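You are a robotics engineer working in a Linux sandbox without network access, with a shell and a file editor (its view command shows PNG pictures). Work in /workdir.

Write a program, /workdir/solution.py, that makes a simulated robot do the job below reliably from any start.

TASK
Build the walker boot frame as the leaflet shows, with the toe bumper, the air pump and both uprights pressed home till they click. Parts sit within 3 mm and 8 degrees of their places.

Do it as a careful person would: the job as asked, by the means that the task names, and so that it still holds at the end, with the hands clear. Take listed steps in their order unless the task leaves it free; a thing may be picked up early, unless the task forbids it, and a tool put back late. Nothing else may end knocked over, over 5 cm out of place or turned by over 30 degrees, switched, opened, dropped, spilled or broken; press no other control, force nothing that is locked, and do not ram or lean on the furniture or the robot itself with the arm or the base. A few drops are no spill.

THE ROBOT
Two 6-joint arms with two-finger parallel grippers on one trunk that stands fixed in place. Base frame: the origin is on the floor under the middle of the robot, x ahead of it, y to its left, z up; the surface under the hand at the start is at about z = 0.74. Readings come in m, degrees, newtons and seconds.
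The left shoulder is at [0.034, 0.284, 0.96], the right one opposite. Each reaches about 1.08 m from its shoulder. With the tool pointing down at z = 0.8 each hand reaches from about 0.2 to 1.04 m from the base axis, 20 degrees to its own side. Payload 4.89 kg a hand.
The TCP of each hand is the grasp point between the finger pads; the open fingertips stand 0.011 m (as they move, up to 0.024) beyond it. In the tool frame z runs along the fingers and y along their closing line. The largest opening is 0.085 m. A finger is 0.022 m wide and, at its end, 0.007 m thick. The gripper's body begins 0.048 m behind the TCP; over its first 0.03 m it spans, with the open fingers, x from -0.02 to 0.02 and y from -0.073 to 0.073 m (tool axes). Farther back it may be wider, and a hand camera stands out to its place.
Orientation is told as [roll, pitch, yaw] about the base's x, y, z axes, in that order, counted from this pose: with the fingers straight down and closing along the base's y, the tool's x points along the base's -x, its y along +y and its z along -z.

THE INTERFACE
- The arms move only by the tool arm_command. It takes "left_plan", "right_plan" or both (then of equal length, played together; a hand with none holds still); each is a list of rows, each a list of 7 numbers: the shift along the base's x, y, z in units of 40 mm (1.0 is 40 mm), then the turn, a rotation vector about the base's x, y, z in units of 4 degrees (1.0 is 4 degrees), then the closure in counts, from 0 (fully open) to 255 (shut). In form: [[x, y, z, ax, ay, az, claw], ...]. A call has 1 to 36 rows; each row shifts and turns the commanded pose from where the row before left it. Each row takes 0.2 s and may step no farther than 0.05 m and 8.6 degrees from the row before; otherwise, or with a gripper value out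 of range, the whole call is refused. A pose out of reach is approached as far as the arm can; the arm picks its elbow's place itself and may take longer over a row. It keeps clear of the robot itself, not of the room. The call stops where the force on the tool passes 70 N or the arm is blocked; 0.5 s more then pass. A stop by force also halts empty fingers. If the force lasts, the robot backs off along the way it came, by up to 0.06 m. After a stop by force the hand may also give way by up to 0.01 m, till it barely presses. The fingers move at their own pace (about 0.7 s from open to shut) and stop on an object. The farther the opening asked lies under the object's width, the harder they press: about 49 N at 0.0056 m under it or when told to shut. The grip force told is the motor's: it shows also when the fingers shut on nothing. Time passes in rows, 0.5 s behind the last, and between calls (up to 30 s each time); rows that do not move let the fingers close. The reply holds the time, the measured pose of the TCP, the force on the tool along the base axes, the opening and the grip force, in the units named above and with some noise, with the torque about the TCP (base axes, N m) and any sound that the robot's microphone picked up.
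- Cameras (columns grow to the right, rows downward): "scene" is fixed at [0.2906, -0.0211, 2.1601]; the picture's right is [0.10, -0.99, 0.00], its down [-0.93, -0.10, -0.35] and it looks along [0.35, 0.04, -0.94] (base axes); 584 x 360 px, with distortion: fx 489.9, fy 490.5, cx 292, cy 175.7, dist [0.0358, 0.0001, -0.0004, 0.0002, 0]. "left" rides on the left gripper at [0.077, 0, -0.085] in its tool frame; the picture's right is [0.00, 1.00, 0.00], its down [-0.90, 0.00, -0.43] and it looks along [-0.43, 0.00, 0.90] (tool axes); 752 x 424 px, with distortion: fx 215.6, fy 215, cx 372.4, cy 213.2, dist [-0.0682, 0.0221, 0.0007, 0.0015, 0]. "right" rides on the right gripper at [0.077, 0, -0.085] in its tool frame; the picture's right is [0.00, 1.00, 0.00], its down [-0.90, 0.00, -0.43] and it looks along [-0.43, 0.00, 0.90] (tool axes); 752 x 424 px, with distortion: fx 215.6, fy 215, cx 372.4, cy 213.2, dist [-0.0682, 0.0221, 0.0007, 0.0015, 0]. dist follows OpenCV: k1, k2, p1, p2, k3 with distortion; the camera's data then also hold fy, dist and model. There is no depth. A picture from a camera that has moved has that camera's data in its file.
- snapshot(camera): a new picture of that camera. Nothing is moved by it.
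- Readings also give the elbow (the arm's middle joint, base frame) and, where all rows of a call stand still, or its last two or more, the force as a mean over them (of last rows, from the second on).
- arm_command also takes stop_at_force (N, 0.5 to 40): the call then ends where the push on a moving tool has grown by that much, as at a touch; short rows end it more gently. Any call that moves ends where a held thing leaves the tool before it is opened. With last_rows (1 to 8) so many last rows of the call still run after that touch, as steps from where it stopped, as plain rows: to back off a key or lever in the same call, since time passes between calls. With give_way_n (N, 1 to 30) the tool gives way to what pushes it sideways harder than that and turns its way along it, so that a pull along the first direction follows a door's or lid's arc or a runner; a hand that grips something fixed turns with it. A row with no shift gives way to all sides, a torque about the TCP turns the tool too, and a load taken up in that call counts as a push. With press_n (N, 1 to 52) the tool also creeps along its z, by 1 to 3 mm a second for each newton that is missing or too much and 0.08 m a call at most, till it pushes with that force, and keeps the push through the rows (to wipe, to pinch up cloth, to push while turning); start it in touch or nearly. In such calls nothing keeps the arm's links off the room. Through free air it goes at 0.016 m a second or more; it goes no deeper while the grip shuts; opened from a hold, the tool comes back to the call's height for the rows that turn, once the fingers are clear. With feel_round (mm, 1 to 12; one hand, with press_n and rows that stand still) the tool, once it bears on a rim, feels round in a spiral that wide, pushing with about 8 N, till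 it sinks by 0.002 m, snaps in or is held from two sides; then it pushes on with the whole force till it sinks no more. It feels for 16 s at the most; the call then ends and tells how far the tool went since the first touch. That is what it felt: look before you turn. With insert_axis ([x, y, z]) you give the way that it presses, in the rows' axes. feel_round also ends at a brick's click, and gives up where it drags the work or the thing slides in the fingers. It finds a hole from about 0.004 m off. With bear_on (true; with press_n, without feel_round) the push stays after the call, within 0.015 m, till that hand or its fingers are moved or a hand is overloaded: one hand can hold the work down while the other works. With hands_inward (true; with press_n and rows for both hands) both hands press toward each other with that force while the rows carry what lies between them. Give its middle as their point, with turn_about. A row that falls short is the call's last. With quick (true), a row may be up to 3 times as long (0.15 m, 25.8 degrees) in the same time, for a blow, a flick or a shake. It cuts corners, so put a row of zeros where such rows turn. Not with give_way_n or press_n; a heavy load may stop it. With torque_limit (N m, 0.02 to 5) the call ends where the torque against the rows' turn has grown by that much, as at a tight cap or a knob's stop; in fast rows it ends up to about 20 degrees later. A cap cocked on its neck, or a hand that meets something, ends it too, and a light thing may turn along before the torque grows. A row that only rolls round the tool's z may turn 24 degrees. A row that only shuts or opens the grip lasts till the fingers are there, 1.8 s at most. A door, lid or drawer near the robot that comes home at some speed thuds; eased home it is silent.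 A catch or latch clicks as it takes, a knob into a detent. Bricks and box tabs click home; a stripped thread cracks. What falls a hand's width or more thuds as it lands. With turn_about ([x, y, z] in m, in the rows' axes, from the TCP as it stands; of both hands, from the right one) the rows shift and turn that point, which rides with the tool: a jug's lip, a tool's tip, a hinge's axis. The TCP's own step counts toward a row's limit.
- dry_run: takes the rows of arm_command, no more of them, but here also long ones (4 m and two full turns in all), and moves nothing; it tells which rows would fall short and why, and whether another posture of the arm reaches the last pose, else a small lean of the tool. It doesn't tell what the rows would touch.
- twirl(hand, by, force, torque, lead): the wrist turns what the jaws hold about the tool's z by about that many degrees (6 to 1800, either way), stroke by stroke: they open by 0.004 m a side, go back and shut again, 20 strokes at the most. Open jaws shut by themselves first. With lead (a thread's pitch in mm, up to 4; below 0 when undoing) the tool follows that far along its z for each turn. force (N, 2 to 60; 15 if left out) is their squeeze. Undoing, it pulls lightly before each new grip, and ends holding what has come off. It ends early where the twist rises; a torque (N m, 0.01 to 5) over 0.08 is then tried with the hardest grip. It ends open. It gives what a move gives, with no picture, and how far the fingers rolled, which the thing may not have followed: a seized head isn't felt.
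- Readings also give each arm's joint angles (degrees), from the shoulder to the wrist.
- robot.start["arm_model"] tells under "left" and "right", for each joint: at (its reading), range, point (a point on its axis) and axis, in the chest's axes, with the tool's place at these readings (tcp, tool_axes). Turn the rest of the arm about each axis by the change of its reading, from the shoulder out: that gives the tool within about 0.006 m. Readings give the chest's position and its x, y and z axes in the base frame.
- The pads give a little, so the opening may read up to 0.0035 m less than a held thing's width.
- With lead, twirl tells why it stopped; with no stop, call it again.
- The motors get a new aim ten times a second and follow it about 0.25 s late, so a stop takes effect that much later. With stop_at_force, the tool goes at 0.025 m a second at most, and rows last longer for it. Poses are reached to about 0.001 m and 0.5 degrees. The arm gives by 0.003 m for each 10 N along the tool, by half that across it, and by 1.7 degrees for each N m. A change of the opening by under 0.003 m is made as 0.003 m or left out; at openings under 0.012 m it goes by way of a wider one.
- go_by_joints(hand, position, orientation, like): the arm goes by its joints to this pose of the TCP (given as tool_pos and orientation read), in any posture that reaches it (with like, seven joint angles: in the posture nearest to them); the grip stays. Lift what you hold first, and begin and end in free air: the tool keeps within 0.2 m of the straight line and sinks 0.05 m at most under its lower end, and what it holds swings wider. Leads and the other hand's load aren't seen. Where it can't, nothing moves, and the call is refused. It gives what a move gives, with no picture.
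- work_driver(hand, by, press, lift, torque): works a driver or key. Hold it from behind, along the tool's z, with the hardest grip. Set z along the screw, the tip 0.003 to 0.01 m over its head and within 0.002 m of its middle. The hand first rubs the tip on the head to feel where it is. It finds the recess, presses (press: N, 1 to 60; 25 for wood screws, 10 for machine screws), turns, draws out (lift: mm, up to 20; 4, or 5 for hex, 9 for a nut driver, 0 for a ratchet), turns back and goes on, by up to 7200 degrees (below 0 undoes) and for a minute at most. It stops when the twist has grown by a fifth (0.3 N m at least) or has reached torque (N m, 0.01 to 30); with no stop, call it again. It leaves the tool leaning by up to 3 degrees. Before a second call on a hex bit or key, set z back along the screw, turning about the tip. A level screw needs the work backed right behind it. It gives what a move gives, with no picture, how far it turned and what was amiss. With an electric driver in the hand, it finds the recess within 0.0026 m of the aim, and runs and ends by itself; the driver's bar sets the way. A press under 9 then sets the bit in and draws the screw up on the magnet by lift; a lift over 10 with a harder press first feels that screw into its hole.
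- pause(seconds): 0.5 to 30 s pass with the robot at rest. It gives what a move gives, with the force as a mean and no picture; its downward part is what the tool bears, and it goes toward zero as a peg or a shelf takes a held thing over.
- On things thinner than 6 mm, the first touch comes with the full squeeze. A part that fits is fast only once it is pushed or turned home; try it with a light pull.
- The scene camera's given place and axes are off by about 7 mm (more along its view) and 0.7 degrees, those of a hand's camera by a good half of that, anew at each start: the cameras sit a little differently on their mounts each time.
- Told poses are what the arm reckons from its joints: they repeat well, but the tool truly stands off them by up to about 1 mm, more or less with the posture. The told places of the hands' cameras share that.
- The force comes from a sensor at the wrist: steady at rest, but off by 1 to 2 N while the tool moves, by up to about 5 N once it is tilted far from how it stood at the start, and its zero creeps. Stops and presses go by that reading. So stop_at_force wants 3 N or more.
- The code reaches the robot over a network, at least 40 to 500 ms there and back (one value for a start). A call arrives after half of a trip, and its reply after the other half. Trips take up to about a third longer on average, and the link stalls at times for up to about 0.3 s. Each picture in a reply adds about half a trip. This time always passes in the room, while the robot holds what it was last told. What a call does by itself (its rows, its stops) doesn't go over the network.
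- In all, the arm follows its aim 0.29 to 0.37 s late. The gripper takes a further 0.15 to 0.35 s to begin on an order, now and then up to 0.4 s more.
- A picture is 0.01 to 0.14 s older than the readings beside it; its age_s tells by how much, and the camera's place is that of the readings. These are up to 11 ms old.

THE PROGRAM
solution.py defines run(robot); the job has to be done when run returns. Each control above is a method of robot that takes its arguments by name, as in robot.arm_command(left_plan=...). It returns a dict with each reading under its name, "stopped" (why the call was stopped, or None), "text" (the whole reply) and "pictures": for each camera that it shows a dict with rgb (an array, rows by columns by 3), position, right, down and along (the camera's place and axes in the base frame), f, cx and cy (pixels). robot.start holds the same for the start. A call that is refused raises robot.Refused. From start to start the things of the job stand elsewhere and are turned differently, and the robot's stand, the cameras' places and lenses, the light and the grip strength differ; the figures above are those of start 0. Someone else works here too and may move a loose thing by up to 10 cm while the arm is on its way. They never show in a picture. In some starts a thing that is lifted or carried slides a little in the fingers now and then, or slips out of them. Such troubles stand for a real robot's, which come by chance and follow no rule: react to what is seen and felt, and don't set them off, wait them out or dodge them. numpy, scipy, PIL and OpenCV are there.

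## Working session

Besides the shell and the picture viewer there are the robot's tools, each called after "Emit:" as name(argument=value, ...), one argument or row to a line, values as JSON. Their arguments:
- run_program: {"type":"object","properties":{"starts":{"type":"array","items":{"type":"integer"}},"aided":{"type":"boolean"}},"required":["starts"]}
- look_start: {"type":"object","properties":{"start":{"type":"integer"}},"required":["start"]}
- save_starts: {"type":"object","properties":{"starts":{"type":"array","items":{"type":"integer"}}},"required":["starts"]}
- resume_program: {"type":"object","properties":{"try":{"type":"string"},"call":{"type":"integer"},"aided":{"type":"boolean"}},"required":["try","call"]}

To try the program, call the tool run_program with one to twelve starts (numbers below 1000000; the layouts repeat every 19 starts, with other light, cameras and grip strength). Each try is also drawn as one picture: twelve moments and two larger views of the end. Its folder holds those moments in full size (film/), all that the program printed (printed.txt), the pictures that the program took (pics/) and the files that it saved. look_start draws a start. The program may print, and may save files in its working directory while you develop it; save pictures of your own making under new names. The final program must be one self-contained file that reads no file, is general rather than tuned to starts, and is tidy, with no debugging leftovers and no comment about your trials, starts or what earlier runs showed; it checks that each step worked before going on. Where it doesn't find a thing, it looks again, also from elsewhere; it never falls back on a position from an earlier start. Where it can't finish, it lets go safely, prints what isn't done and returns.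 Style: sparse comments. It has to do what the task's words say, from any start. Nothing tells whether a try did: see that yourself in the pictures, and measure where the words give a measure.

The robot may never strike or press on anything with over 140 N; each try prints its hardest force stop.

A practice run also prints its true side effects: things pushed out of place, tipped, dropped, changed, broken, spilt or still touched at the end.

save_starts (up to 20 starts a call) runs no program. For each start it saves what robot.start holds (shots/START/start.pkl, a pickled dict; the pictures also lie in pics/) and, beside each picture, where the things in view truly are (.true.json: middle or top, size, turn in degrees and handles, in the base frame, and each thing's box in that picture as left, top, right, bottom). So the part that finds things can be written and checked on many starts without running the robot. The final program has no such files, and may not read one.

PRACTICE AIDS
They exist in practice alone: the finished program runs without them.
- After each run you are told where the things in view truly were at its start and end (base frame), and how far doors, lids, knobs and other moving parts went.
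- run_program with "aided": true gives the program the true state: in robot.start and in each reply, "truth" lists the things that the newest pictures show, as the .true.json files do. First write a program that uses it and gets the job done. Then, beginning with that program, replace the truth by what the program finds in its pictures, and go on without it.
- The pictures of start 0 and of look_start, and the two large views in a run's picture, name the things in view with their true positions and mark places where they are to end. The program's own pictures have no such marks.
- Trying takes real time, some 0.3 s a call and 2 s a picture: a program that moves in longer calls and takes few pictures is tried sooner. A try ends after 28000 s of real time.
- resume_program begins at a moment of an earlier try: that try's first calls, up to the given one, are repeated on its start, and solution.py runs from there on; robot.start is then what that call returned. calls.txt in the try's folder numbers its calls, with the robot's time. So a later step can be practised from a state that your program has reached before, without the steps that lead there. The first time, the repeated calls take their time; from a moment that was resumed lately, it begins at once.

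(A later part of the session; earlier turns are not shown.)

```bash
cd /workdir && ls && wc -l src/*.py
```

```text
V.pkl
__pycache__
body.py
build.sh
c1.py
cal0.py
cal1.py
cal2.py
ckpt
d1.py
d2.py
d3.py
dev.py
dev.sh
dl.py
dv_survey.py
efit.py
f1.py
f2.py
fv.py
harness.py
helpers.py
kin.py
lens0.pkl
lens1.pkl
lg.sh
lib.py
mont.py
off.py
pics
plan1.py
r1.py
r2.py
r3.py
r4.py
r5.py
runs
shots
show.py
solution.py
src
start0
t1.py
tab.py
tab2.py
v
xlib.py
  108 src/a_geom.py
  170 src/b_shapes.py
  254 src/c_vision.py
  213 src/d_arm.py
  106 src/e_parts.py
  123 src/f_scene.py
  259 src/g_job.py
 1233 total
```

```bash
cd /workdir && cat src/a_geom.py src/b_shapes.py
```

```text
"""Builds the walker boot frame in the leaflet's order. Lengths are in mm, angles in degrees."""
import itertools

import cv2
import numpy as np
from scipy.spatial.transform import Rotation

TABLE = 740.0
X, Y, Z = np.eye(3)
inv = np.linalg.inv
norm = np.linalg.norm


class Trouble(Exception):
    """A step did not work."""


# ---------------------------------------------------------------- geometry

def unit(v):
    return v / (norm(v, axis=-1, keepdims=True) + 1e-12)


def frame(axes=np.eye(3), origin=(0, 0, 0)):
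    pose = np.eye(4)
    pose[:3, :3], pose[:3, 3] = axes, origin
    return pose


def shift(x=0.0, y=0.0, z=0.0):
    return frame(origin=(x, y, z))


def turn(axis, degrees=1.0):
    return frame(Rotation.from_rotvec(np.multiply(axis, degrees), degrees=True).as_matrix())


def carry(pose, points):
    return np.asarray(points) @ pose[:3, :3].T + pose[:3, 3]


def nudged(pose, by):
    """The pose shifted by by[:3] and turned by by[3:] in its own axes."""
    return pose @ shift(*by[:3]) @ turn(by[3:])


def stride(a, b):
    """Shift and rotation vector from pose a to pose b, in the base's axes."""
    spin = Rotation.from_matrix(b[:3, :3] @ a[:3, :3].T).as_rotvec(degrees=True)
    return np.r_[b[:3, 3] - a[:3, 3], spin]


def stepped(pose, by):
    """The pose shifted by by[:3] and turned by by[3:] in the base's axes."""
    return frame(turn(by[3:])[:3, :3] @ pose[:3, :3], pose[:3, 3] + by[:3])


def apart(a, b):
    by = stride(a, b)
    return norm(by[:3]), norm(by[3:])


def heading(direction):
    return np.degrees(np.arctan2(direction[1], direction[0]))


def hand_pose(at, side, lean=0.0):
    """Fingers down, the camera toward the heading 'side', the wrist leaning toward the camera."""
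    return shift(*at) @ turn(Z, side) @ turn(Y, lean) @ np.diag([1.0, -1.0, -1.0, 1.0])


def box(x, y, z):
    """A box as the matrix that maps the cube from -1 to 1 onto it."""
    ends = np.array([x, y, z], float)
    return frame(np.diag(abs(ends[:, 1] - ends[:, 0]) / 2), ends.mean(1))


def bar(a, b, half, beyond=0.0):
    along = unit(np.subtract(b, a))
    across = unit(np.cross(along, Z if abs(along[2]) < 0.9 else X))
    length = norm(np.subtract(b, a)) / 2 + beyond
    return frame(np.c_[along * length, across * half, np.cross(along, across) * half], np.add(a, b) / 2)


def gap(first, second, most=60.0):
    """A lower bound on the distance between two sets of boxes; below zero where they overlap."""
    spans = [abs(boxes[:, :3, :3]).sum(2) for boxes in (first, second)]
    rough = abs(first[:, None, :3, 3] - second[None, :, :3, 3]) - spans[0][:, None] - spans[1][None]
    i, j = np.nonzero(rough.max(2) < most)
    if not len(i):
        return most
    a, b = first[i, :3, :3].swapaxes(1, 2), second[j, :3, :3].swapaxes(1, 2)
    axes = unit(np.concatenate([a, b, np.cross(a[:, :, None], b[:, None]).reshape(-1, 9, 3)], 1))
    sizes = abs(axes @ np.concatenate([a, b], 1).swapaxes(1, 2)).sum(2)
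    offsets = abs(axes @ (first[i, :3, 3] - second[j, :3, 3])[..., None])[..., 0]
    return min(most, np.where(sizes > 1e-3, offsets - sizes, -np.inf).max(1).min())


def hidden(eye, points, boxes, slack=2.0):
    """Which points lie more than 'slack' behind the surface of a box, seen from the eye."""
    into = inv(boxes)
    start = (into[:, :3, :3] @ eye + into[:, :3, 3])[:, None]
    rays = (points - eye) @ into[:, :3, :3].swapaxes(1, 2) + 1e-12
    low, high = (-1 - start) / rays, (1 - start) / rays
    enter, leave = np.minimum(low, high).max(2), np.maximum(low, high).min(2)
    return ((enter < leave) & (leave > 0) & (enter < 1 - slack / norm(points - eye, axis=1))).any(0)


# ---------------------------------------------------------------- the parts

def mirrored(half):
    """A closed outline from its half on the +y side, given from +x to -x."""
    half = np.array(half, float)
    return np.vstack([half, (half[half[:, 1] > 1e-6] * [1, -1, 1][:half.shape[1]])[::-1]])


def arc(x, radius, start=0, end=360, count=20):
    angles = np.radians(np.linspace(start, end, count, endpoint=end - start < 360))
    return np.c_[x + radius * np.cos(angles), radius * np.sin(angles)]


def oblong(a, b, cut=0.0, at=(0, 0)):
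    half = [(a, b - cut), (a - cut, b), (cut - a, b), (-a, b - cut)] if cut else [(a, b), (-a, b)]
    return mirrored(half) + at


def ring(outline, z):
    return np.c_[outline, np.broadcast_to(z, len(outline))]


def prism(outline, bottom, top):
    return np.array([ring(outline, bottom), ring(outline, top)])


def samples(a, b, first, second, widths, spacing):
    """Points along an edge: place, direction, both faces' normals, both faces' widths."""
    count = max(1, round(norm(b - a) / spacing))
    places = a + (np.arange(count)[:, None] + 0.5) / count * (b - a)
    return np.c_[places, np.tile(np.r_[unit(b - a), first, second, widths], (count, 1))]


def edges(rings, spacing=3.0, foot=True, sides=True):
    """The edges of a solid that is given as stacked outlines."""
    ahead = np.roll(rings, -1, 1)
    rise = np.diff(rings + ahead, axis=0) / 2
    flat = np.ones((1, rings.shape[1], 1))
    normals = np.concatenate([flat * -Z, unit(np.cross((ahead - rings)[:-1], rise)), flat * Z])
    widths = np.concatenate([flat[..., 0] * 50, norm(rise, axis=2), flat[..., 0] * 50])
    lengths = norm(ahead - rings, axis=2)
    found = []
    for j, i in np.ndindex(rings.shape[:2]):
        if j or foot:
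            found.append(samples(rings[j, i], ahead[j, i], *normals[j:j + 2, i], widths[j:j + 2, i], spacing))
        if j and sides:
            found.append(samples(rings[j - 1, i], rings[j, i], *normals[j, [i - 1, i]],
                                 lengths[j, [i - 1, i]], spacing))
    return np.vstack(found)


def marks(outline, z, spacing=3.0, closed=True):
    """Edges that show whenever the top does, such as a hole's rim."""
    points = ring(outline, z)
    pairs = list(zip(points, np.roll(points, -1, 0)))
    return np.vstack([samples(a, b, Z, Z, (0, 0), spacing) for a, b in pairs[:None if closed else -1]])


class Shape:
    """A kind of part: its colour, its solids, the edges it shows and the boxes it fills."""

    def __init__(self, colour, solids, extra=(), lines=None, boxes=None, repeat=360):
        self.colour, self.solids, self.repeat = colour, solids, repeat
        self.edges = np.vstack([*(map(edges, solids) if lines is None else lines), *extra])
        bounds = [box(*zip(solid.min((0, 1)), solid.max((0, 1)))) for solid in solids]
        self.boxes = np.array(bounds if boxes is None else boxes)
        self.points = np.vstack([solid.reshape(-1, 3) for solid in solids])
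        self.middle = (self.points.min(0) + self.points.max(0)) / 2
        self.size = np.ptp(self.points, axis=0)


FLOOR, INSIDE, SOCKET_TOP, SOCKET_FOOT = 30.0, 32.0, 95.0, 30.0
SOCKET_X, SOCKET_Y = -47.0, 61.0
PEG_X, PEG_TOP = -94.85, 68.0
NIPPLE_X, NIPPLE_TOP, BOSS_TOP = -146.85, 72.0, 60.0
TONGUE_X, TONGUE_TOP = 143.1, 42.0


def shell_shape():
    side = [(116, 57.3, 46), (100, 57.9, 47.5), (75, 57.2, 49.8), (45, 55.7, 53), (15, 54.3, 55.9),
            (-15, 52.9, 60.2), (-45, 51.7, 64.2), (-75, 50.1, 68.6)]
    radii = np.array([50.4, 50.9, 51.4, 51.7, 51.9, 52.0])[:, None]
    outer = np.vstack([side, ring(arc(0, 1, 105, 180, 6) * radii - [75, 0], 70.3)])
    inner = outer - np.vstack([np.tile(5.1 * Y, (8, 1)), ring(arc(0, 5.1, 105, 180, 6), 0)])
    rim = np.vstack([mirrored(outer), mirrored(inner)[::-1]])
    wall = prism(rim[:, :2], FLOOR, rim[:, 2])
    toe = [(163.3, 0), (161.5, 20), (156, 34.5), (147, 45.5), (135, 52.5), (122, 56)]
    sole = prism(mirrored(np.vstack([toe, outer[:, :2]])), 8, FLOOR)
    sockets = [prism(oblong(29, 9.4, 2.5, (SOCKET_X, y)), 0, SOCKET_TOP) for y in (-SOCKET_Y, SOCKET_Y)]
    boss = prism(arc(-143.9, 19.8), 20, BOSS_TOP)
    pins = [prism(arc(x, 3), 34, 62) for x in (PEG_X, PEG_X + 30)] + [prism(arc(NIPPLE_X, 3.9), 61, 68)]
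    lines = [edges(wall, 4, False, False), marks(arc(-143.9, 19.8, 50, 310, 20), BOSS_TOP, closed=False),
             marks(np.vstack([np.array(toe[:0:-1]) * [1, -1], toe]), FLOOR, 4, False)]
    lines += [pin[abs(pin[:, 5]) > 0.9] for pin in map(edges, pins)]
    boxes = [box((-124, 150), (-50, 50), (0, FLOOR - 1)), box((-163, -127), (-18, 18), (20, BOSS_TOP - 1)),
             box((-127, -123), (-20, 20), (FLOOR, 69))]
    for s in (-1, 1):
        lines += [marks(oblong(22.6, 3.65, 0, (SOCKET_X, s * SOCKET_Y)), SOCKET_TOP),
                  marks(oblong(29, 9.4, 2.5, (SOCKET_X, s * SOCKET_Y)), SOCKET_TOP)]
        boxes += [box((-75.5, -18.5), (s * 52, s * 70), (0, SOCKET_TOP - 0.5)),
                  box((-18, 50), (s * 49, s * 54), (FLOOR, 52)), box((50, 116), (s * 52, s * 57), (FLOOR, 46)),
                  box((-108, -76), (s * 42, s * 47), (FLOOR, 68)), box((-121, -108), (s * 20, s * 38), (FLOOR, 68))]
    return Shape("grey", [sole, wall, boss, *sockets], lines=lines, boxes=boxes)


def peg_holes(z):
    return [marks(arc(x, 3.5, count=12), z) for x in (0, 30)]


def insole_shape():
    half = [(221.5, 0), (220.2, 17), (211.9, 34), (194, 43.4), (170, 46), (146, 41.9), (104, 29.3), (80, 28.6),
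            (50, 33.7), *arc(16.1, 35.7, 90, 180, 8)]
    spans = [((-17, 60), 33), ((60, 125), 29), ((125, 219), 43)]
    return Shape("navy", [prism(mirrored(half), 0, 8)], peg_holes(8),
                 boxes=[box(x, (-y, y), (0, 8)) for x, y in spans])


def wedge_shape(colour, end):
    half = [(end, 29, 1.5), (end - 26, 29, 9), *ring(arc(11.3, 29, 90, 180, 8), 9)]
    top = mirrored(half)
    return Shape(colour, [prism(top[:, :2], 0, top[:, 2])], peg_holes(9))


def upright_shape():
    half = [(215, 12.6), (211, 15.8), (150, 15.8), (150, 18.8), (85, 18.8), (85, 21.8), (4, 21.8), (0, 18.6)]
    spans = [((0, 85), 22), ((85, 150), 19), ((150, 215), 16)]
    return Shape("grey", [prism(mirrored(half), -2.8, 2.8)], boxes=[box(x, (-y, y), (-3, 3)) for x, y in spans])


def guide_shape(colour, length, slot):
    body = prism(oblong(length / 2 - 0.4, 7.8, 1.9), 0, 28)
    return Shape(colour, [body], [marks(oblong(slot / 2, 3.6), 28)], repeat=180)


def tip_shape():
    profile = [(0, 0), (0, 22), (0.3, 23), (1, 23.7), (2, 24)]
    rings = [ring(oblong(21.5 - inset, 7.6 - inset, 2.6), z) for inset, z in profile]
    return Shape("white", [np.array(rings)], repeat=180)


def bumper_shape():
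    outline = mirrored([(16, 0), (14.3, 19.5), (8.5, 33.5), (-0.8, 44), (-15.5, 46.6)])
    rings = [ring(outline, 0), ring(outline, 22), ring(outline * [0.96, 0.985], 34), ring(outline * [0.88, 0.96], 36)]
    return Shape("black", [np.array(rings)],
                 boxes=[box((-15.5, 15), (-25, 25), (0, 36)), box((-15.5, 5), (-46, 46), (0, 36))])


def pump_shape():
    slopes = np.radians(np.linspace(-25, 80, 8))
    profile = [(15.1, 0), *zip(18.6 * np.cos(slopes), 21.2 + 13.2 * np.sin(slopes))]
    solid = np.array([ring(arc(0, radius, count=24), z) for radius, z in profile])
    lines = edges(solid)
    return Shape("teal", [solid], lines=[lines[(lines[:, 2] < 0.1) | (lines[:, 2] > 16)]],
                 boxes=[box((-15, 15), (-15, 15), (0, 33.5))], repeat=1)


def board_shape():
    ribs = [box((x - 6, x + 6), (-53, 53), (8, 17.5)) for x in (-200, -100, 75, 186)]
    return Shape("brown navy grey", [prism(oblong(265, 56), 0, 8)], boxes=[box((-265, 265), (-56, 56), (0, 8)), *ribs],
                 repeat=180)


def leaflet_shape():
    """Known by the foot of its leaning face."""
    foot = np.array([ring(oblong(210, 15), 0), ring(oblong(210, 1, 0, (0, 15)), 50)])
    card = shift(0, -15) @ turn(X, -30) @ box((-210, 210), (0, 60), (0, 306))
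    lines = edges(foot, 6)
    return Shape("white", [foot], lines=[lines[(lines[:, 1] < -14.9) | (abs(lines[:, 5]) > 0.5)]], boxes=[card])
```

```bash
cd /workdir && cat src/c_vision.py
```

```text
# ---------------------------------------------------------------- seeing

MOUNT = shift(77, 0, -84.5) @ turn(Y, -25.5) @ turn(Z, 90)
WORKTOP = np.array([[610, -560], [1140, 620]])

# Against the table's colour: log red/green, log blue/green, tolerance, least and most log brightness.
COLOURS = {
    "green": (-0.81, -0.37, 0.35, -3, 3), "yellow": (0.09, -0.95, 0.40, -3, 3), "red": (0.89, 0.10, 0.40, -3, 3),
    "teal": (-0.85, 0.18, 0.35, -3, 3), "navy": (-0.23, 0.62, 0.20, -3, -0.3), "blue": (-0.52, 0.68, 0.28, -3, 3),
    "brown": (0.15, -0.19, 0.13, -3, 3), "grey": (-0.09, 0.19, 0.13, -1.1, 3), "white": (-0.08, 0.14, 0.10, -0.15, 3),
    "black": (-0.06, 0.16, 0.22, -5, -0.72),
}


def viewpoint(target, distance, side, lean):
    """The tool's pose from which its camera sees the target clear of the fingers."""
    pose = hand_pose((0, 0, 0), side, lean)
    sight = carry(pose @ MOUNT, distance * unit(np.array([0, -0.2, 1])))
    return shift(*(target - sight)) @ pose


class Lens:
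    """A camera's departures from its data (mount, focal length, centre, distortion) and its colour cast."""
    SPREAD = np.array([5, 5, 5, 0.5, 0.5, 0.5, 0.003, 0.7, 0.7, 0.003])

    def __init__(self):
        self.errors = np.zeros(10)
        self.tints = []


class View:
    """A hand camera's picture with the geometry that goes with it."""

    def __init__(self, picture, lens, fingers):
        self.picture, self.lens = picture, lens
        self.rgb = cv2.GaussianBlur(picture["rgb"].astype(np.float32), (0, 0), 0.6)
        axes = Rotation.from_matrix(np.transpose([picture[key] for key in ("right", "down", "along")]))
        self.told = frame(axes.as_matrix(), np.multiply(picture["position"], 1000))
        self.tool = self.told @ inv(MOUNT)
        self.fingers = self.tool @ fingers
        self.tones = self.table_tones()

    @property
    def eye(self):
        return carry(self.told, self.lens.errors[:3])

    def project(self, points, errors=None):
        errors = self.lens.errors if errors is None else errors
        local = carry(inv(nudged(self.told, errors[:6])), points)
        x, y = (local[..., i] / np.maximum(local[..., 2], 1e-3) for i in (0, 1))
        k1, k2, p1, p2, _ = self.picture["dist"]
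        r = x * x + y * y
        gain = 1 + r * (k1 + errors[9] + r * k2)
        flat = np.stack([x * gain + 2 * p1 * x * y + p2 * (r + 2 * x * x),
                         y * gain + 2 * p2 * x * y + p1 * (r + 2 * y * y)], -1)
        focal = np.array([self.picture["f"], self.picture["fy"]]) * (1 + errors[6])
        centre = np.array([self.picture["cx"], self.picture["cy"]]) - 0.5
        return np.clip(flat * focal + centre + errors[7:9], -1e4, 1e4)

    def inside(self, pixels, margin):
        return ((pixels > margin) & (pixels < np.subtract(self.rgb.shape[1::-1], 1 + margin))).all(-1)

    def open_to(self, points, blockers=(), slack=2.0):
        """Which points the camera has a free sight of."""
        free = self.inside(self.project(points), 2)
        boxes = np.concatenate([self.fingers, np.reshape(blockers, (-1, 4, 4))])
        free[free] = ~hidden(self.eye, points[free], boxes, slack)
        return free

    def table_tones(self):
        """Each pixel's two hue figures and its brightness, counted from those of the table."""
        logs = np.log(self.rgb + 8)
        tones = np.dstack([logs[..., 0] - logs[..., 1], logs[..., 2] - logs[..., 1], logs.mean(2)])
        points = grid(WORKTOP + [[20, 80], [-40, -60]], 10, TABLE).reshape(-1, 3)
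        column, row = self.project(points[self.open_to(points)]).astype(int).T
        seen = tones[row, column]
        if len(seen) > 1500 or not self.lens.tints:
            counts, *bins = np.histogram2d(*seen[:, :2].T, 80, [[-0.4, 0.4], [-0.6, 0.2]])
            peak = np.unravel_index(cv2.GaussianBlur(counts, (0, 0), 1.5).argmax(), counts.shape)
            self.lens.tints.append([bins[i][peak[i]] + 0.005 for i in (0, 1)])
        tint = np.median(self.lens.tints[-9:], 0)
        table = seen[norm(seen[:, :2] - tint, axis=1) < 0.06, 2]
        return tones - np.float32([*tint, np.median(table) if len(table) > 20 else 5.0])

    def likeness(self, shape, points):
        """From -1 where the picture is unlike the shape's colours at these points to 1 where it is like them."""
        tones = cv2.remap(self.tones, np.float32(self.project(points)), None, cv2.INTER_LINEAR)
        best = -1
        for red, blue, tolerance, least, most in map(COLOURS.get, shape.colour.split()):
            hue = 3 * (1 - np.hypot(tones[..., 0] - red, tones[..., 1] - blue) / tolerance)
            light = 8 * np.minimum(tones[..., 2] - least, most - tones[..., 2])
            best = np.clip(np.minimum(hue, light), best, 1)
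        return best

    def tinge(self, shape, pose, blockers):
        """How well the colour within the shape's outline suits it."""
        points = carry(pose, 0.75 * shape.edges[:, :3] + 0.25 * shape.middle)
        points = points[self.open_to(points, blockers)]
        return self.likeness(shape, points[None]).mean() if len(points) else 0.0


def grid(corners, cell, z):
    xs, ys = (np.arange(corners[0][i], corners[1][i], cell) for i in (0, 1))
    return np.stack(np.meshgrid(xs, ys, [z], indexing="ij"), -1)[:, :, 0]


def trace(view, shape, pose, blockers, reach):
    """The shape's visible edge points, the picture's edges near them, their normals and their weights."""
    points, axes = carry(pose, shape.edges[:, :3]), pose[:3, :3]
    first, second, widths = shape.edges[:, 6:9], shape.edges[:, 9:12], shape.edges[:, 12:]
    sight = view.eye - points
    scale = view.picture["f"] / norm(sight, axis=1)
    facing = np.stack([(side @ axes.T * unit(sight)).sum(1) for side in (first, second)], 1)
    crease = ((first * second).sum(1) < 0.6) & ((facing * widths).min(1) * scale > 3)
    shown = np.where(widths[:, 0] > 0, (facing.prod(1) <= 0) | crease, facing[:, 0] > 0.25)
    pixels = view.project(points)
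    along = view.project(points + 0.1 * shape.edges[:, 3:6] @ axes.T) - pixels
    shown &= view.inside(pixels, reach + 4) & (norm(along, axis=1) > 0.03 * scale)
    own = pose @ shape.boxes if len(shape.solids) > 1 else np.empty((0, 4, 4))
    shown[shown] = view.open_to(points[shown], np.concatenate([blockers, own]))
    points, pixels, along = points[shown], pixels[shown], unit(along[shown])
    across = along[:, ::-1] * [1, -1]
    if not len(points):
        return points, pixels, across, np.zeros(0)
    offsets = np.arange(-reach - 1.5, reach + 1.6, 0.5)
    lines = pixels[:, None] + across[:, None] * offsets[:, None]
    profile = np.mean([cv2.remap(view.rgb, np.float32(lines + k * along[:, None]), None, cv2.INTER_CUBIC)
                       for k in (-1, 0, 1)], 0)
    slope, offsets = norm(profile[:, 2:] - profile[:, :-2], axis=2), offsets[2:-2]
    before, here, after = slope[:, :-2], slope[:, 1:-1], slope[:, 2:]
    merit = ((here > before) & (here >= after)) * np.sqrt(here) * np.exp(-0.8 * (offsets / reach) ** 2)
    best = np.arange(len(points)), merit.argmax(1)
    before, here, after = before[best], here[best], after[best]
    found = offsets[best[1]] + np.clip(0.25 * (before - after) / np.minimum(before - 2 * here + after, -1e-6), -1, 1)
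    weights = (merit[best] > 0) * here ** 2 / (here ** 2 + 36)
    return points, pixels + across * found[:, None], across, weights


class Fit:
    """A shape's pose, free to move about a pivot by about 'spread', and how well the pictures bear it out.

    A seventh figure in 'spread' lets the shape's width along the pivot's y depart from 'squash'."""

    def __init__(self, shape, pose, spread, blockers, pivot=None, squash=1.0):
        self.shape, self.first, self.blockers, self.squash = shape, pose, blockers, squash
        self.spread = np.r_[spread, 1e-6][:7]
        self.pivot = shift(*carry(pose, shape.middle)) if pivot is None else pivot
        self.change = np.zeros(7)
        self.support, self.seen = 0.0, 0

    def drawn(self, change):
        narrowing = np.diag([1, self.squash + change[6], 1, 1])
        return nudged(self.pivot, change[:6]) @ narrowing @ inv(self.pivot) @ self.first

    @property
    def pose(self):
        return nudged(self.pivot, self.change[:6]) @ inv(self.pivot) @ self.first


def adjust(fit, views, reaches=(5, 3, 1.5, 1.5), lens=None, guesses=None):
    """Moves the shape onto the edges in the views; given a lens, corrects that as well.

    'guesses' holds a pose for each view, by which the first round finds its edges."""
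    spread = np.concatenate([fit.spread] + [Lens.SPREAD] * bool(lens))
    for reach in reaches:
        traces = []
        for view in views:
            pose = guesses[view] if guesses else fit.drawn(fit.change)
            points, *rest = trace(view, fit.shape, pose, fit.blockers, reach)
            traces.append((view, carry(inv(pose), points), *rest))
        widest, guesses = 20 if guesses else reach / 2, None

        def misses(values):
            drawn, errors = fit.drawn(values), values[7:] if lens else None
            return np.concatenate([((view.project(carry(drawn, points), errors) - pixels) * across).sum(1)
                                   for view, points, pixels, across, _ in traces])

        values = np.concatenate([fit.change] + ([lens.errors] if lens else []))
        weights = np.concatenate([entry[-1] for entry in traces])
        miss = misses(values)
        slopes = np.array([misses(values + 0.01 * step) - miss for step in np.diag(spread)]).T * 100
        step = np.zeros(len(values))
        for width in np.geomspace(widest, max(0.3, reach / 6), 6):
            trust = 6 * weights / (1 + ((miss + slopes @ step) / width) ** 2)
            normal = slopes.T * trust @ slopes + np.eye(len(values))
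            step = -np.linalg.solve(normal, slopes.T * trust @ miss + values / spread)
        values = values + step * spread
        fit.change, fit.seen = values[:7], len(weights)
        fit.support = weights[abs(miss + slopes @ step) < 0.8].sum() / max(fit.seen, 1)
        if lens:
            lens.errors = values[7:]
    return fit


def stencil(view, shape, pose, centre, cell, radius):
    """The shape as seen on a level plane round 'centre': positive within its outline, negative just outside."""
    mask = np.zeros((2 * radius + 1,) * 2, np.uint8)
    for solid in shape.solids:
        rays = carry(pose, solid) - view.eye
        flat = view.eye[:2] + rays[..., :2] * (centre[2] - view.eye[2]) / np.minimum(rays[..., 2:], -1)
        cells = np.int32(((flat - centre[:2]) / cell + radius)[..., ::-1] * 16)
        walls = np.stack([cells[:-1], np.roll(cells[:-1], 1, 1), np.roll(cells[1:], 1, 1), cells[1:]], 2)
        for face in (cells[0], cells[-1], *walls.reshape(-1, 4, 2)):
            cv2.fillPoly(mask, [face], 1, shift=4)
    border = cv2.dilate(mask, cv2.getStructuringElement(cv2.MORPH_ELLIPSE, (7, 7))) - mask
    inner = mask * 2.0 - cv2.erode(mask, np.ones((7, 7)))
    return np.float32(inner / max(inner.sum(), 1) - border / max(border.sum(), 1)) / 2


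def spot(view, shape, rest, blockers, corners, count=3):
    """Likely poses, with their scores, of a shape that lies as in 'rest' but for its place and heading."""
    level = carry(rest, shape.middle)[2]
    length, width = np.sort(np.ptp(carry(rest, shape.points), axis=0)[:2])[::-1]
    cell = np.clip(length / 70, 1.2, 6)
    radius = int((0.55 * length + 1.2 * np.ptp(carry(rest, shape.points)[:, 2])) / cell) + 5
    corners = np.clip(np.clip(corners, *WORKTOP), view.eye[:2] - 420, view.eye[:2] + 420)
    points = grid(corners + np.array([[-1], [1]]) * radius * cell, cell, level)
    rough = points[::3, ::3]
    free = view.open_to(rough.reshape(-1, 3), blockers).reshape(rough.shape[:2])
    evidence = view.likeness(shape, points)
    evidence *= cv2.resize(np.float32(free), evidence.shape[::-1])
    near, wide = (cv2.GaussianBlur(evidence, (0, 0), share * width / cell) for share in (0.3, 0.9))
    peaks = np.where(near > -0.2, near - 0.7 * wide, 0)[radius:-radius, radius:-radius]

    def best_near(at, yaws, slack):
        low = np.maximum(np.subtract(at, slack), radius)
        high = np.minimum(np.add(at, slack + 1), np.subtract(evidence.shape, radius))
        window = evidence[low[0] - radius:high[0] + radius, low[1] - radius:high[1] + radius]
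        results = []
        for yaw in yaws:
            kernel = stencil(view, shape, lying(points[at], yaw), points[at], cell, radius)
            scores = cv2.matchTemplate(window, kernel, cv2.TM_CCORR)
            results.append((scores.max(), tuple(low + np.unravel_index(scores.argmax(), scores.shape)), yaw))
        return max(results)

    def lying(place, yaw):
        return shift(*place) @ turn(Z, yaw) @ shift(*-carry(rest, shape.middle)) @ rest

    found = []
    pitch = np.degrees(8 * cell / length)
    for _ in range(count):
        if not peaks.size or peaks.max() < 0.15:
            break
        peak = np.unravel_index(peaks.argmax(), peaks.shape)
        cv2.circle(peaks, (int(peak[1]), int(peak[0])), int(0.6 * length / cell), 0, -1)
        yaws = np.arange(0, shape.repeat, pitch)
        _, at, yaw = best_near(tuple(np.add(peak, radius)), yaws, int(0.45 * length / cell))
        for around in (yaw, yaw + 180)[:1 + (shape.repeat > 180)]:
            fine = around + np.linspace(-1.5, 1.5, 13) * pitch if len(yaws) > 1 else yaws
            score, place, exact = best_near(at, fine, 8)
            found.append((score, lying(points[place], exact)))
    return sorted(found, key=lambda entry: -entry[0])
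```

```bash
cd /workdir && cat src/d_arm.py src/e_parts.py
```

```text
# ---------------------------------------------------------------- the arms

FULL_OPEN = 85.1
JOINTS = [0, 1, 3, 4, 5, 6]


def counts(opening):
    return int(np.clip(round(255 * (1 - opening / FULL_OPEN)), 0, 255))


def fingertip(opening):
    """How far the fingertips stand beyond the TCP."""
    return np.sqrt(57.5 ** 2 - (opening / 2 - 5.7) ** 2) - 33.0


def finger_boxes(opening):
    tip, inside = fingertip(opening), opening / 2
    boxes = [box((-20, 20), (-30, 30), (-92, -48)), box((-38, 38), (-38, 38), (-165, -92))]
    for s in (-1, 1):
        boxes += [box((-11, 11), (s * inside, s * (inside + 7)), (tip - 7, tip)),
                  box((-13.5, 13.5), (s * inside, s * (inside + 13.5)), (tip - 41, tip - 7)),
                  box((-20, 20), (s * inside, s * (inside + 31)), (tip - 57, tip - 41)),
                  box((-20, 20), (0, s * max(inside + 31, 62)), (-95, tip - 57))]
    return np.array(boxes)


CAMERA_BOXES = np.array([MOUNT @ box((-30, 30), (-8, 42), (-35, 2)), box((-55, -35), (-25, 25), (-127, -80))])


def gripper_boxes(opening):
    return np.concatenate([finger_boxes(opening), CAMERA_BOXES])


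class Arm:
    """One arm with its gripper and camera. Poses are kept in the frame that its camera reports."""

    def __init__(self, rig, name):
        self.rig, self.name = rig, name
        start = rig.reply
        model = start["arm_model"][name]
        chest = frame(np.transpose(start["chest axes"]), np.multiply(start["chest position"], 1000))
        self.rest = np.array(model["at"])[JOINTS]
        self.limits = np.array(model["range"])[JOINTS] + [4, -4]
        self.limits[2, 0] = 14
        self.pivots = carry(chest, np.array(model["point"])[JOINTS] * 1000)
        self.axes = unit(np.array(model["axis"])[JOINTS] @ chest[:3, :3].T)
        axes = Rotation.from_matrix(np.transpose(model["tool_axes"])).as_matrix()
        self.rest_tool = chest @ frame(axes, np.multiply(model["tcp"], 1000))
        self.lens = Lens()
        self.bias, self.zero = np.zeros(6), np.zeros(3)
        self.claw = 0
        self.held = None
        self.see(start["pictures"][name])

    def reading(self, key):
        return np.array(self.rig.reply[f"{self.name}_{key}"])

    @property
    def told(self):
        axes = Rotation.from_euler("xyz", self.reading("orientation"), degrees=True).as_matrix()
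        return frame(axes * [-1, 1, -1], self.reading("tool_pos") * 1000)

    @property
    def tool(self):
        return stepped(self.told, self.bias)

    @property
    def joints(self):
        return self.reading("joint angles")[JOINTS]

    @property
    def opening(self):
        return float(self.reading("grip_width")) * 1000

    def see(self, picture):
        view = View(picture, self.lens, finger_boxes(self.opening))
        self.bias = stride(self.told, view.tool)
        return view

    def look(self):
        return self.see(self.rig.robot.snapshot(camera=self.name)["pictures"][self.name])

    def forward(self, joints):
        """The tool's pose, and each joint's pivot and axis."""
        spins = Rotation.from_rotvec(self.axes * (joints - self.rest)[:, None], degrees=True).as_matrix()
        pose, pivots, axes = np.eye(4), [], []
        for spin, pivot, axis in zip(spins, self.pivots, self.axes):
            pivots.append(carry(pose, pivot))
            axes.append(pose[:3, :3] @ axis)
            pose = pose @ frame(spin, pivot - spin @ pivot)
        return pose @ self.rest_tool, np.array(pivots), np.array(axes)

    def solve(self, goal):
        """The joint angles for a pose of the tool, or None where it is out of reach."""
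        joints = self.rest.copy()
        across = self.rest_tool[:3, :3].T @ goal[:3, 0]
        joints[5] += heading(across) * np.sign(self.axes[5] @ self.rest_tool[:3, 2])
        for _ in range(25):
            tool, pivots, axes = self.forward(joints)
            miss = stride(tool, goal) * [1, 1, 1, 5, 5, 5]
            if norm(miss) < 0.2:
                joints[5] = (joints[5] + 180) % 360 - 180
                return joints if abs(joints[5]) < self.limits[5, 1] else None
            slopes = np.r_[np.radians(np.cross(axes, tool[:3, 3] - pivots)).T, 5 * axes.T]
            change = np.linalg.solve(slopes.T @ slopes + 0.01 * np.eye(6), slopes.T @ miss)
            joints += change / max(1, abs(change).max() / 25)
            joints[:5] = np.clip(joints[:5], *self.limits[:5].T)
        return None

    def body(self, joints, opening=None, loaded=True):
        """Boxes round the forearm, the wrist, the gripper and what it holds."""
        tool, pivots, _ = self.forward(joints)
        links = [bar(pivots[2], pivots[3], 48, 45), bar(pivots[3], pivots[4], 42, 55),
                 bar(pivots[4], pivots[5], 42, 55), bar(pivots[5], carry(tool, -160 * Z), 40, 10)]
        boxes = [links, tool @ gripper_boxes(self.opening if opening is None else opening)]
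        if self.held and loaded:
            boxes.append(tool @ self.held.grip @ self.held.shape.boxes)
        return np.concatenate(boxes)

    def send(self, strides, **options):
        """Plays rows given in mm and degrees. Returns why they were stopped, or None."""
        rows = [[*(row / [40, 40, 40, 4, 4, 4]).tolist(), self.claw] for row in np.array(strides, float)]
        for first in range(0, len(rows), 36):
            plan = {f"{self.name}_plan": rows[first:first + 36]}
            self.rig.reply = self.rig.robot.arm_command(**plan, **options)
            self.rig.clicks += "snap" in str(self.rig.reply.get("heard"))
            if self.rig.reply["stopped"]:
                return self.rig.reply["stopped"]
        return None

    def step(self, by, pace=40.0, **options):
        by = np.r_[by, np.zeros(6 - len(by))]
        count = int(np.ceil(max(norm(by[:3]) / pace, norm(by[3:]) / 8, 1)))
        return self.send([by / count] * count, **options)

    def move(self, goal, pace=40.0, **options):
        return self.step(stride(self.tool, goal), pace, **options)

    def tare(self):
        self.zero = self.reading("force")

    @property
    def force(self):
        return self.reading("force") - self.zero

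    def lean_on(self, push):
        """One step of the springy arm toward pressing straight down with this force."""
        axes = self.tool[:3, :3]
        by = axes @ np.diag([0.18, 0.18, 0.36]) @ axes.T @ (self.force - push * Z)
        if self.step(by * min(1, 4 / norm(by))):
            raise Trouble(f"the {self.name} hand was stopped while pressing")

    def bear(self, push):
        for _ in range(12):
            if norm(self.force - push * Z) < 2.5 + 0.1 * push:
                break
            self.lean_on(push)

    def jaws(self, opening):
        self.claw = counts(opening)
        self.send(np.zeros((3, 6)))

    def raised(self, pose, height):
        """Joint angles above a pose, drawn in toward the shoulder as far as the reach needs it."""
        inward = unit((self.pivots[0] - pose[:3, 3]) * [1, 1, 0])
        for back in range(0, int(height) + 1, 15):
            joints = self.solve(shift(*(back * inward + height * Z)) @ pose)
            if joints is not None:
                return joints
        return None

    def course(self, stations):
        """Joint angles in small steps from station to station."""
        course = [stations[0]]
        for a, b in zip(stations, stations[1:]):
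            poses = [self.forward(joints)[0] for joints in np.linspace(a, b, 7)]
            longest = max(max(np.divide(apart(p, q), (40, 7.5))) for p, q in zip(poses, poses[1:]))
            course += list(np.linspace(a, b, int(np.ceil(6.01 * longest)) + 1)[1:])
        return course

    def route(self, goal, obstacles):
        """The lowest course to the goal that keeps clear of the obstacles."""
        start, end = self.joints, self.solve(goal)
        if end is None:
            raise Trouble(f"the {self.name} arm cannot reach its goal")
        ends = [(self.forward(joints)[0][:3, 3], gap(self.body(joints), obstacles)) for joints in (start, end)]

        def clear(joints):
            place = self.forward(joints)[0][:3, 3]
            wanted = min(18, *(room - 1 + 0.15 * norm(place - near) for near, room in ends))
            return gap(self.body(joints), obstacles, 20) >= wanted

        low, high = sorted((self.tool[2, 3], goal[2, 3]))
        for level in (low, high, high + 30, high + 60, high + 110, high + 170, high + 240):
            above = [self.raised(pose, level - pose[2, 3]) for pose in (self.tool, goal) if level > pose[2, 3] + 5]
            if all(joints is not None for joints in above):
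                course = self.course([start, *above, end])
                halves = [(a + b) / 2 for a, b in zip(course, course[1:])]
                if all(map(clear, course[1:-1] + halves)):
                    return course
        raise Trouble(f"the {self.name} arm finds no free way")

    def travel(self, goal, obstacles):
        poses = [self.forward(joints)[0] for joints in self.route(goal, obstacles)]
        first, last = stride(poses[0], self.tool), stride(poses[-1], goal)
        poses = [stepped(pose, miss) for pose, miss in zip(poses, np.linspace(first, last, len(poses)))]
        stopped = self.send([stride(a, b) for a, b in zip(poses, poses[1:])])
        if not stopped and apart(self.tool, goal)[0] > 3:
            stopped = self.move(goal)
        if stopped:
            raise Trouble(f"the {self.name} arm was stopped: {stopped}")


# ---------------------------------------------------------------- how each part is handled

class Hold:
    """A way to grip a part: the tool's pose in the part's frame, the fingertips 'deep' beyond the point 'at'."""

    def __init__(self, at, side, lean, width, deep=0.0, spare=6.0, squeeze=8.0):
        self.tool = hand_pose(at, side, lean) @ shift(z=deep - fingertip(width))
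        self.width, self.open, self.shut = width, min(width + 2 * spare, FULL_OPEN), width - squeeze


def above(z, lean):
    """The height of the fingertips' middle that puts their lower corner at z."""
    return z + 11 * abs(np.sin(np.radians(lean)))


class Part:
    """A thing on the table. It has a pose where it lies, a grip while it is held, and a seat on the shell.

    holds      grips from which it can be fitted, the best first
    spares     further grips, good for moving it elsewhere
    alike      turns that leave it looking the same
    entry      the height over its seat at which it meets the shell
    play       how far it may be off, along and across the shell, and still go in
    steady_at  where along the shell the other hand holds that down; such a part clicks
    soft       the width under which it squashes in a grip"""

    def __init__(self, name, shape, seat=None, level=0.0, holds=(), spares=(), alike=(), entry=0.0, play=(0.5, 0.5),
                 steady_at=None, soft=0.0):
        self.name, self.shape, self.seat, self.level = name, shape, seat, level
        self.holds, self.spares, self.alike = list(holds), list(spares), [np.eye(4), *alike]
        self.entry, self.play, self.steady_at, self.soft = entry, play, steady_at, soft
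        self.rest = shift(z=TABLE + level)
        self.pose = self.grip = None
        self.placed = False

    @property
    def middle(self):
        return carry(self.pose, self.shape.middle)

    def around(self, distance):
        return self.middle[:2] + [[-distance], [distance]]

    def settled(self):
        """Its pose, freed of any rise or tilt against the way it rests."""
        spin = self.pose[:3, :3] @ self.rest[:3, :3].T
        lying = turn(Z, heading([spin[0, 0] + spin[1, 1], spin[1, 0] - spin[0, 1]])) @ self.rest
        return shift(*(self.middle - carry(lying, self.shape.middle))[:2]) @ lying


def foam(name, shape, bottom, x, width, squeeze, level=0.0):
    """Foam is held lightly, as its holes narrow in a grip."""
    def holds(stances):
        return [Hold((x, 0, above(2.2, lean)), side, lean, width, 0, 5, squeeze) for side, lean in stances]

    return Part(name, shape, shift(PEG_X, 0, bottom), level, holds([(180, 0), (180, 7), (180, 14)]),
                holds((side, lean) for lean in (0, 12, -12, 24, -24) for side in (180, 0)),
                entry=PEG_TOP - bottom, play=(0.8, 0.8), soft=58.3)


def insole():
    return foam("insole", insole_shape(), INSIDE, 94, 58.5, 4, level=18)


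def wedges():
    kinds = [("green", 119.1, 88), ("yellow", 92.2, 50), ("red", 66.1, 26)]
    return [foam(f"{colour} wedge", wedge_shape(colour, end), INSIDE + 8 + 9 * k, x, 58, 3)
            for k, (colour, end, x) in enumerate(kinds)]


def pump():
    holds = [Hold((0, 0, 21), side, lean, 36, 12, 9) for lean in (15, 25, 35, 45) for side in (180, 210)]
    return Part("pump", pump_shape(), shift(NIPPLE_X, 0, BOSS_TOP), holds=holds,
                alike=[turn(Z, angle) for angle in range(15, 360, 15)], entry=NIPPLE_TOP - BOSS_TOP,
                play=(0.6, 0.6), steady_at=42, soft=37.3)


def bumper():
    def holds(side):
        return [Hold((0, 0, above(12, lean)), side, lean, 30.4) for lean in (10, 20, 30, 40)]

    return Part("bumper", bumper_shape(), shift(TONGUE_X + 3.5, 0, INSIDE), holds=holds(-90), spares=holds(90),
                entry=TONGUE_TOP - INSIDE, steady_at=-48)


def on_uprights(name, shape, seat, **details):
    return [Part(f"{side} {name}", shape, shift(SOCKET_X, y, SOCKET_FOOT) @ seat, **details)
            for side, y in (("far", SOCKET_Y), ("near", -SOCKET_Y))]


def uprights():
    holds = [Hold((x, 0, above(-11, lean)), 180, lean, 38) for lean in (-45, -37, -29) for x in (115, 130)]
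    spares = [Hold((108, 0, above(-1.2, lean)), side, lean, 38) for lean in (0, 15) for side in (180, 0)]
    return on_uprights("upright", upright_shape(), frame(np.c_[Z, -X, -Y]), level=21, holds=holds, spares=spares,
                       alike=[turn(X, 180)], entry=SOCKET_TOP - SOCKET_FOOT, play=(2.5, 0.45), steady_at=42)


def sleeves(name, shape, step, play):
    """Guides and tips are taken from the heel's side, so that the upright passes between the fingers."""
    length = shape.size[0] + 0.8
    holds = [Hold((x, 0, above(2.5, lean)), 180, lean, 16) for lean in (40, 46, 34) for x in (-2, -9)]
    spares = [Hold((0, 0, above(4, lean)), side, lean, width, spare=spare)
              for spare in (6, 3.5) for lean in (0, 15, 30, 42) for side, width in ((180, 16), (90, length))]
    return on_uprights(name, shape, shift(z=step), holds=holds, spares=spares, alike=[turn(Z, 180)],
                       entry=215 - step, play=play)
```

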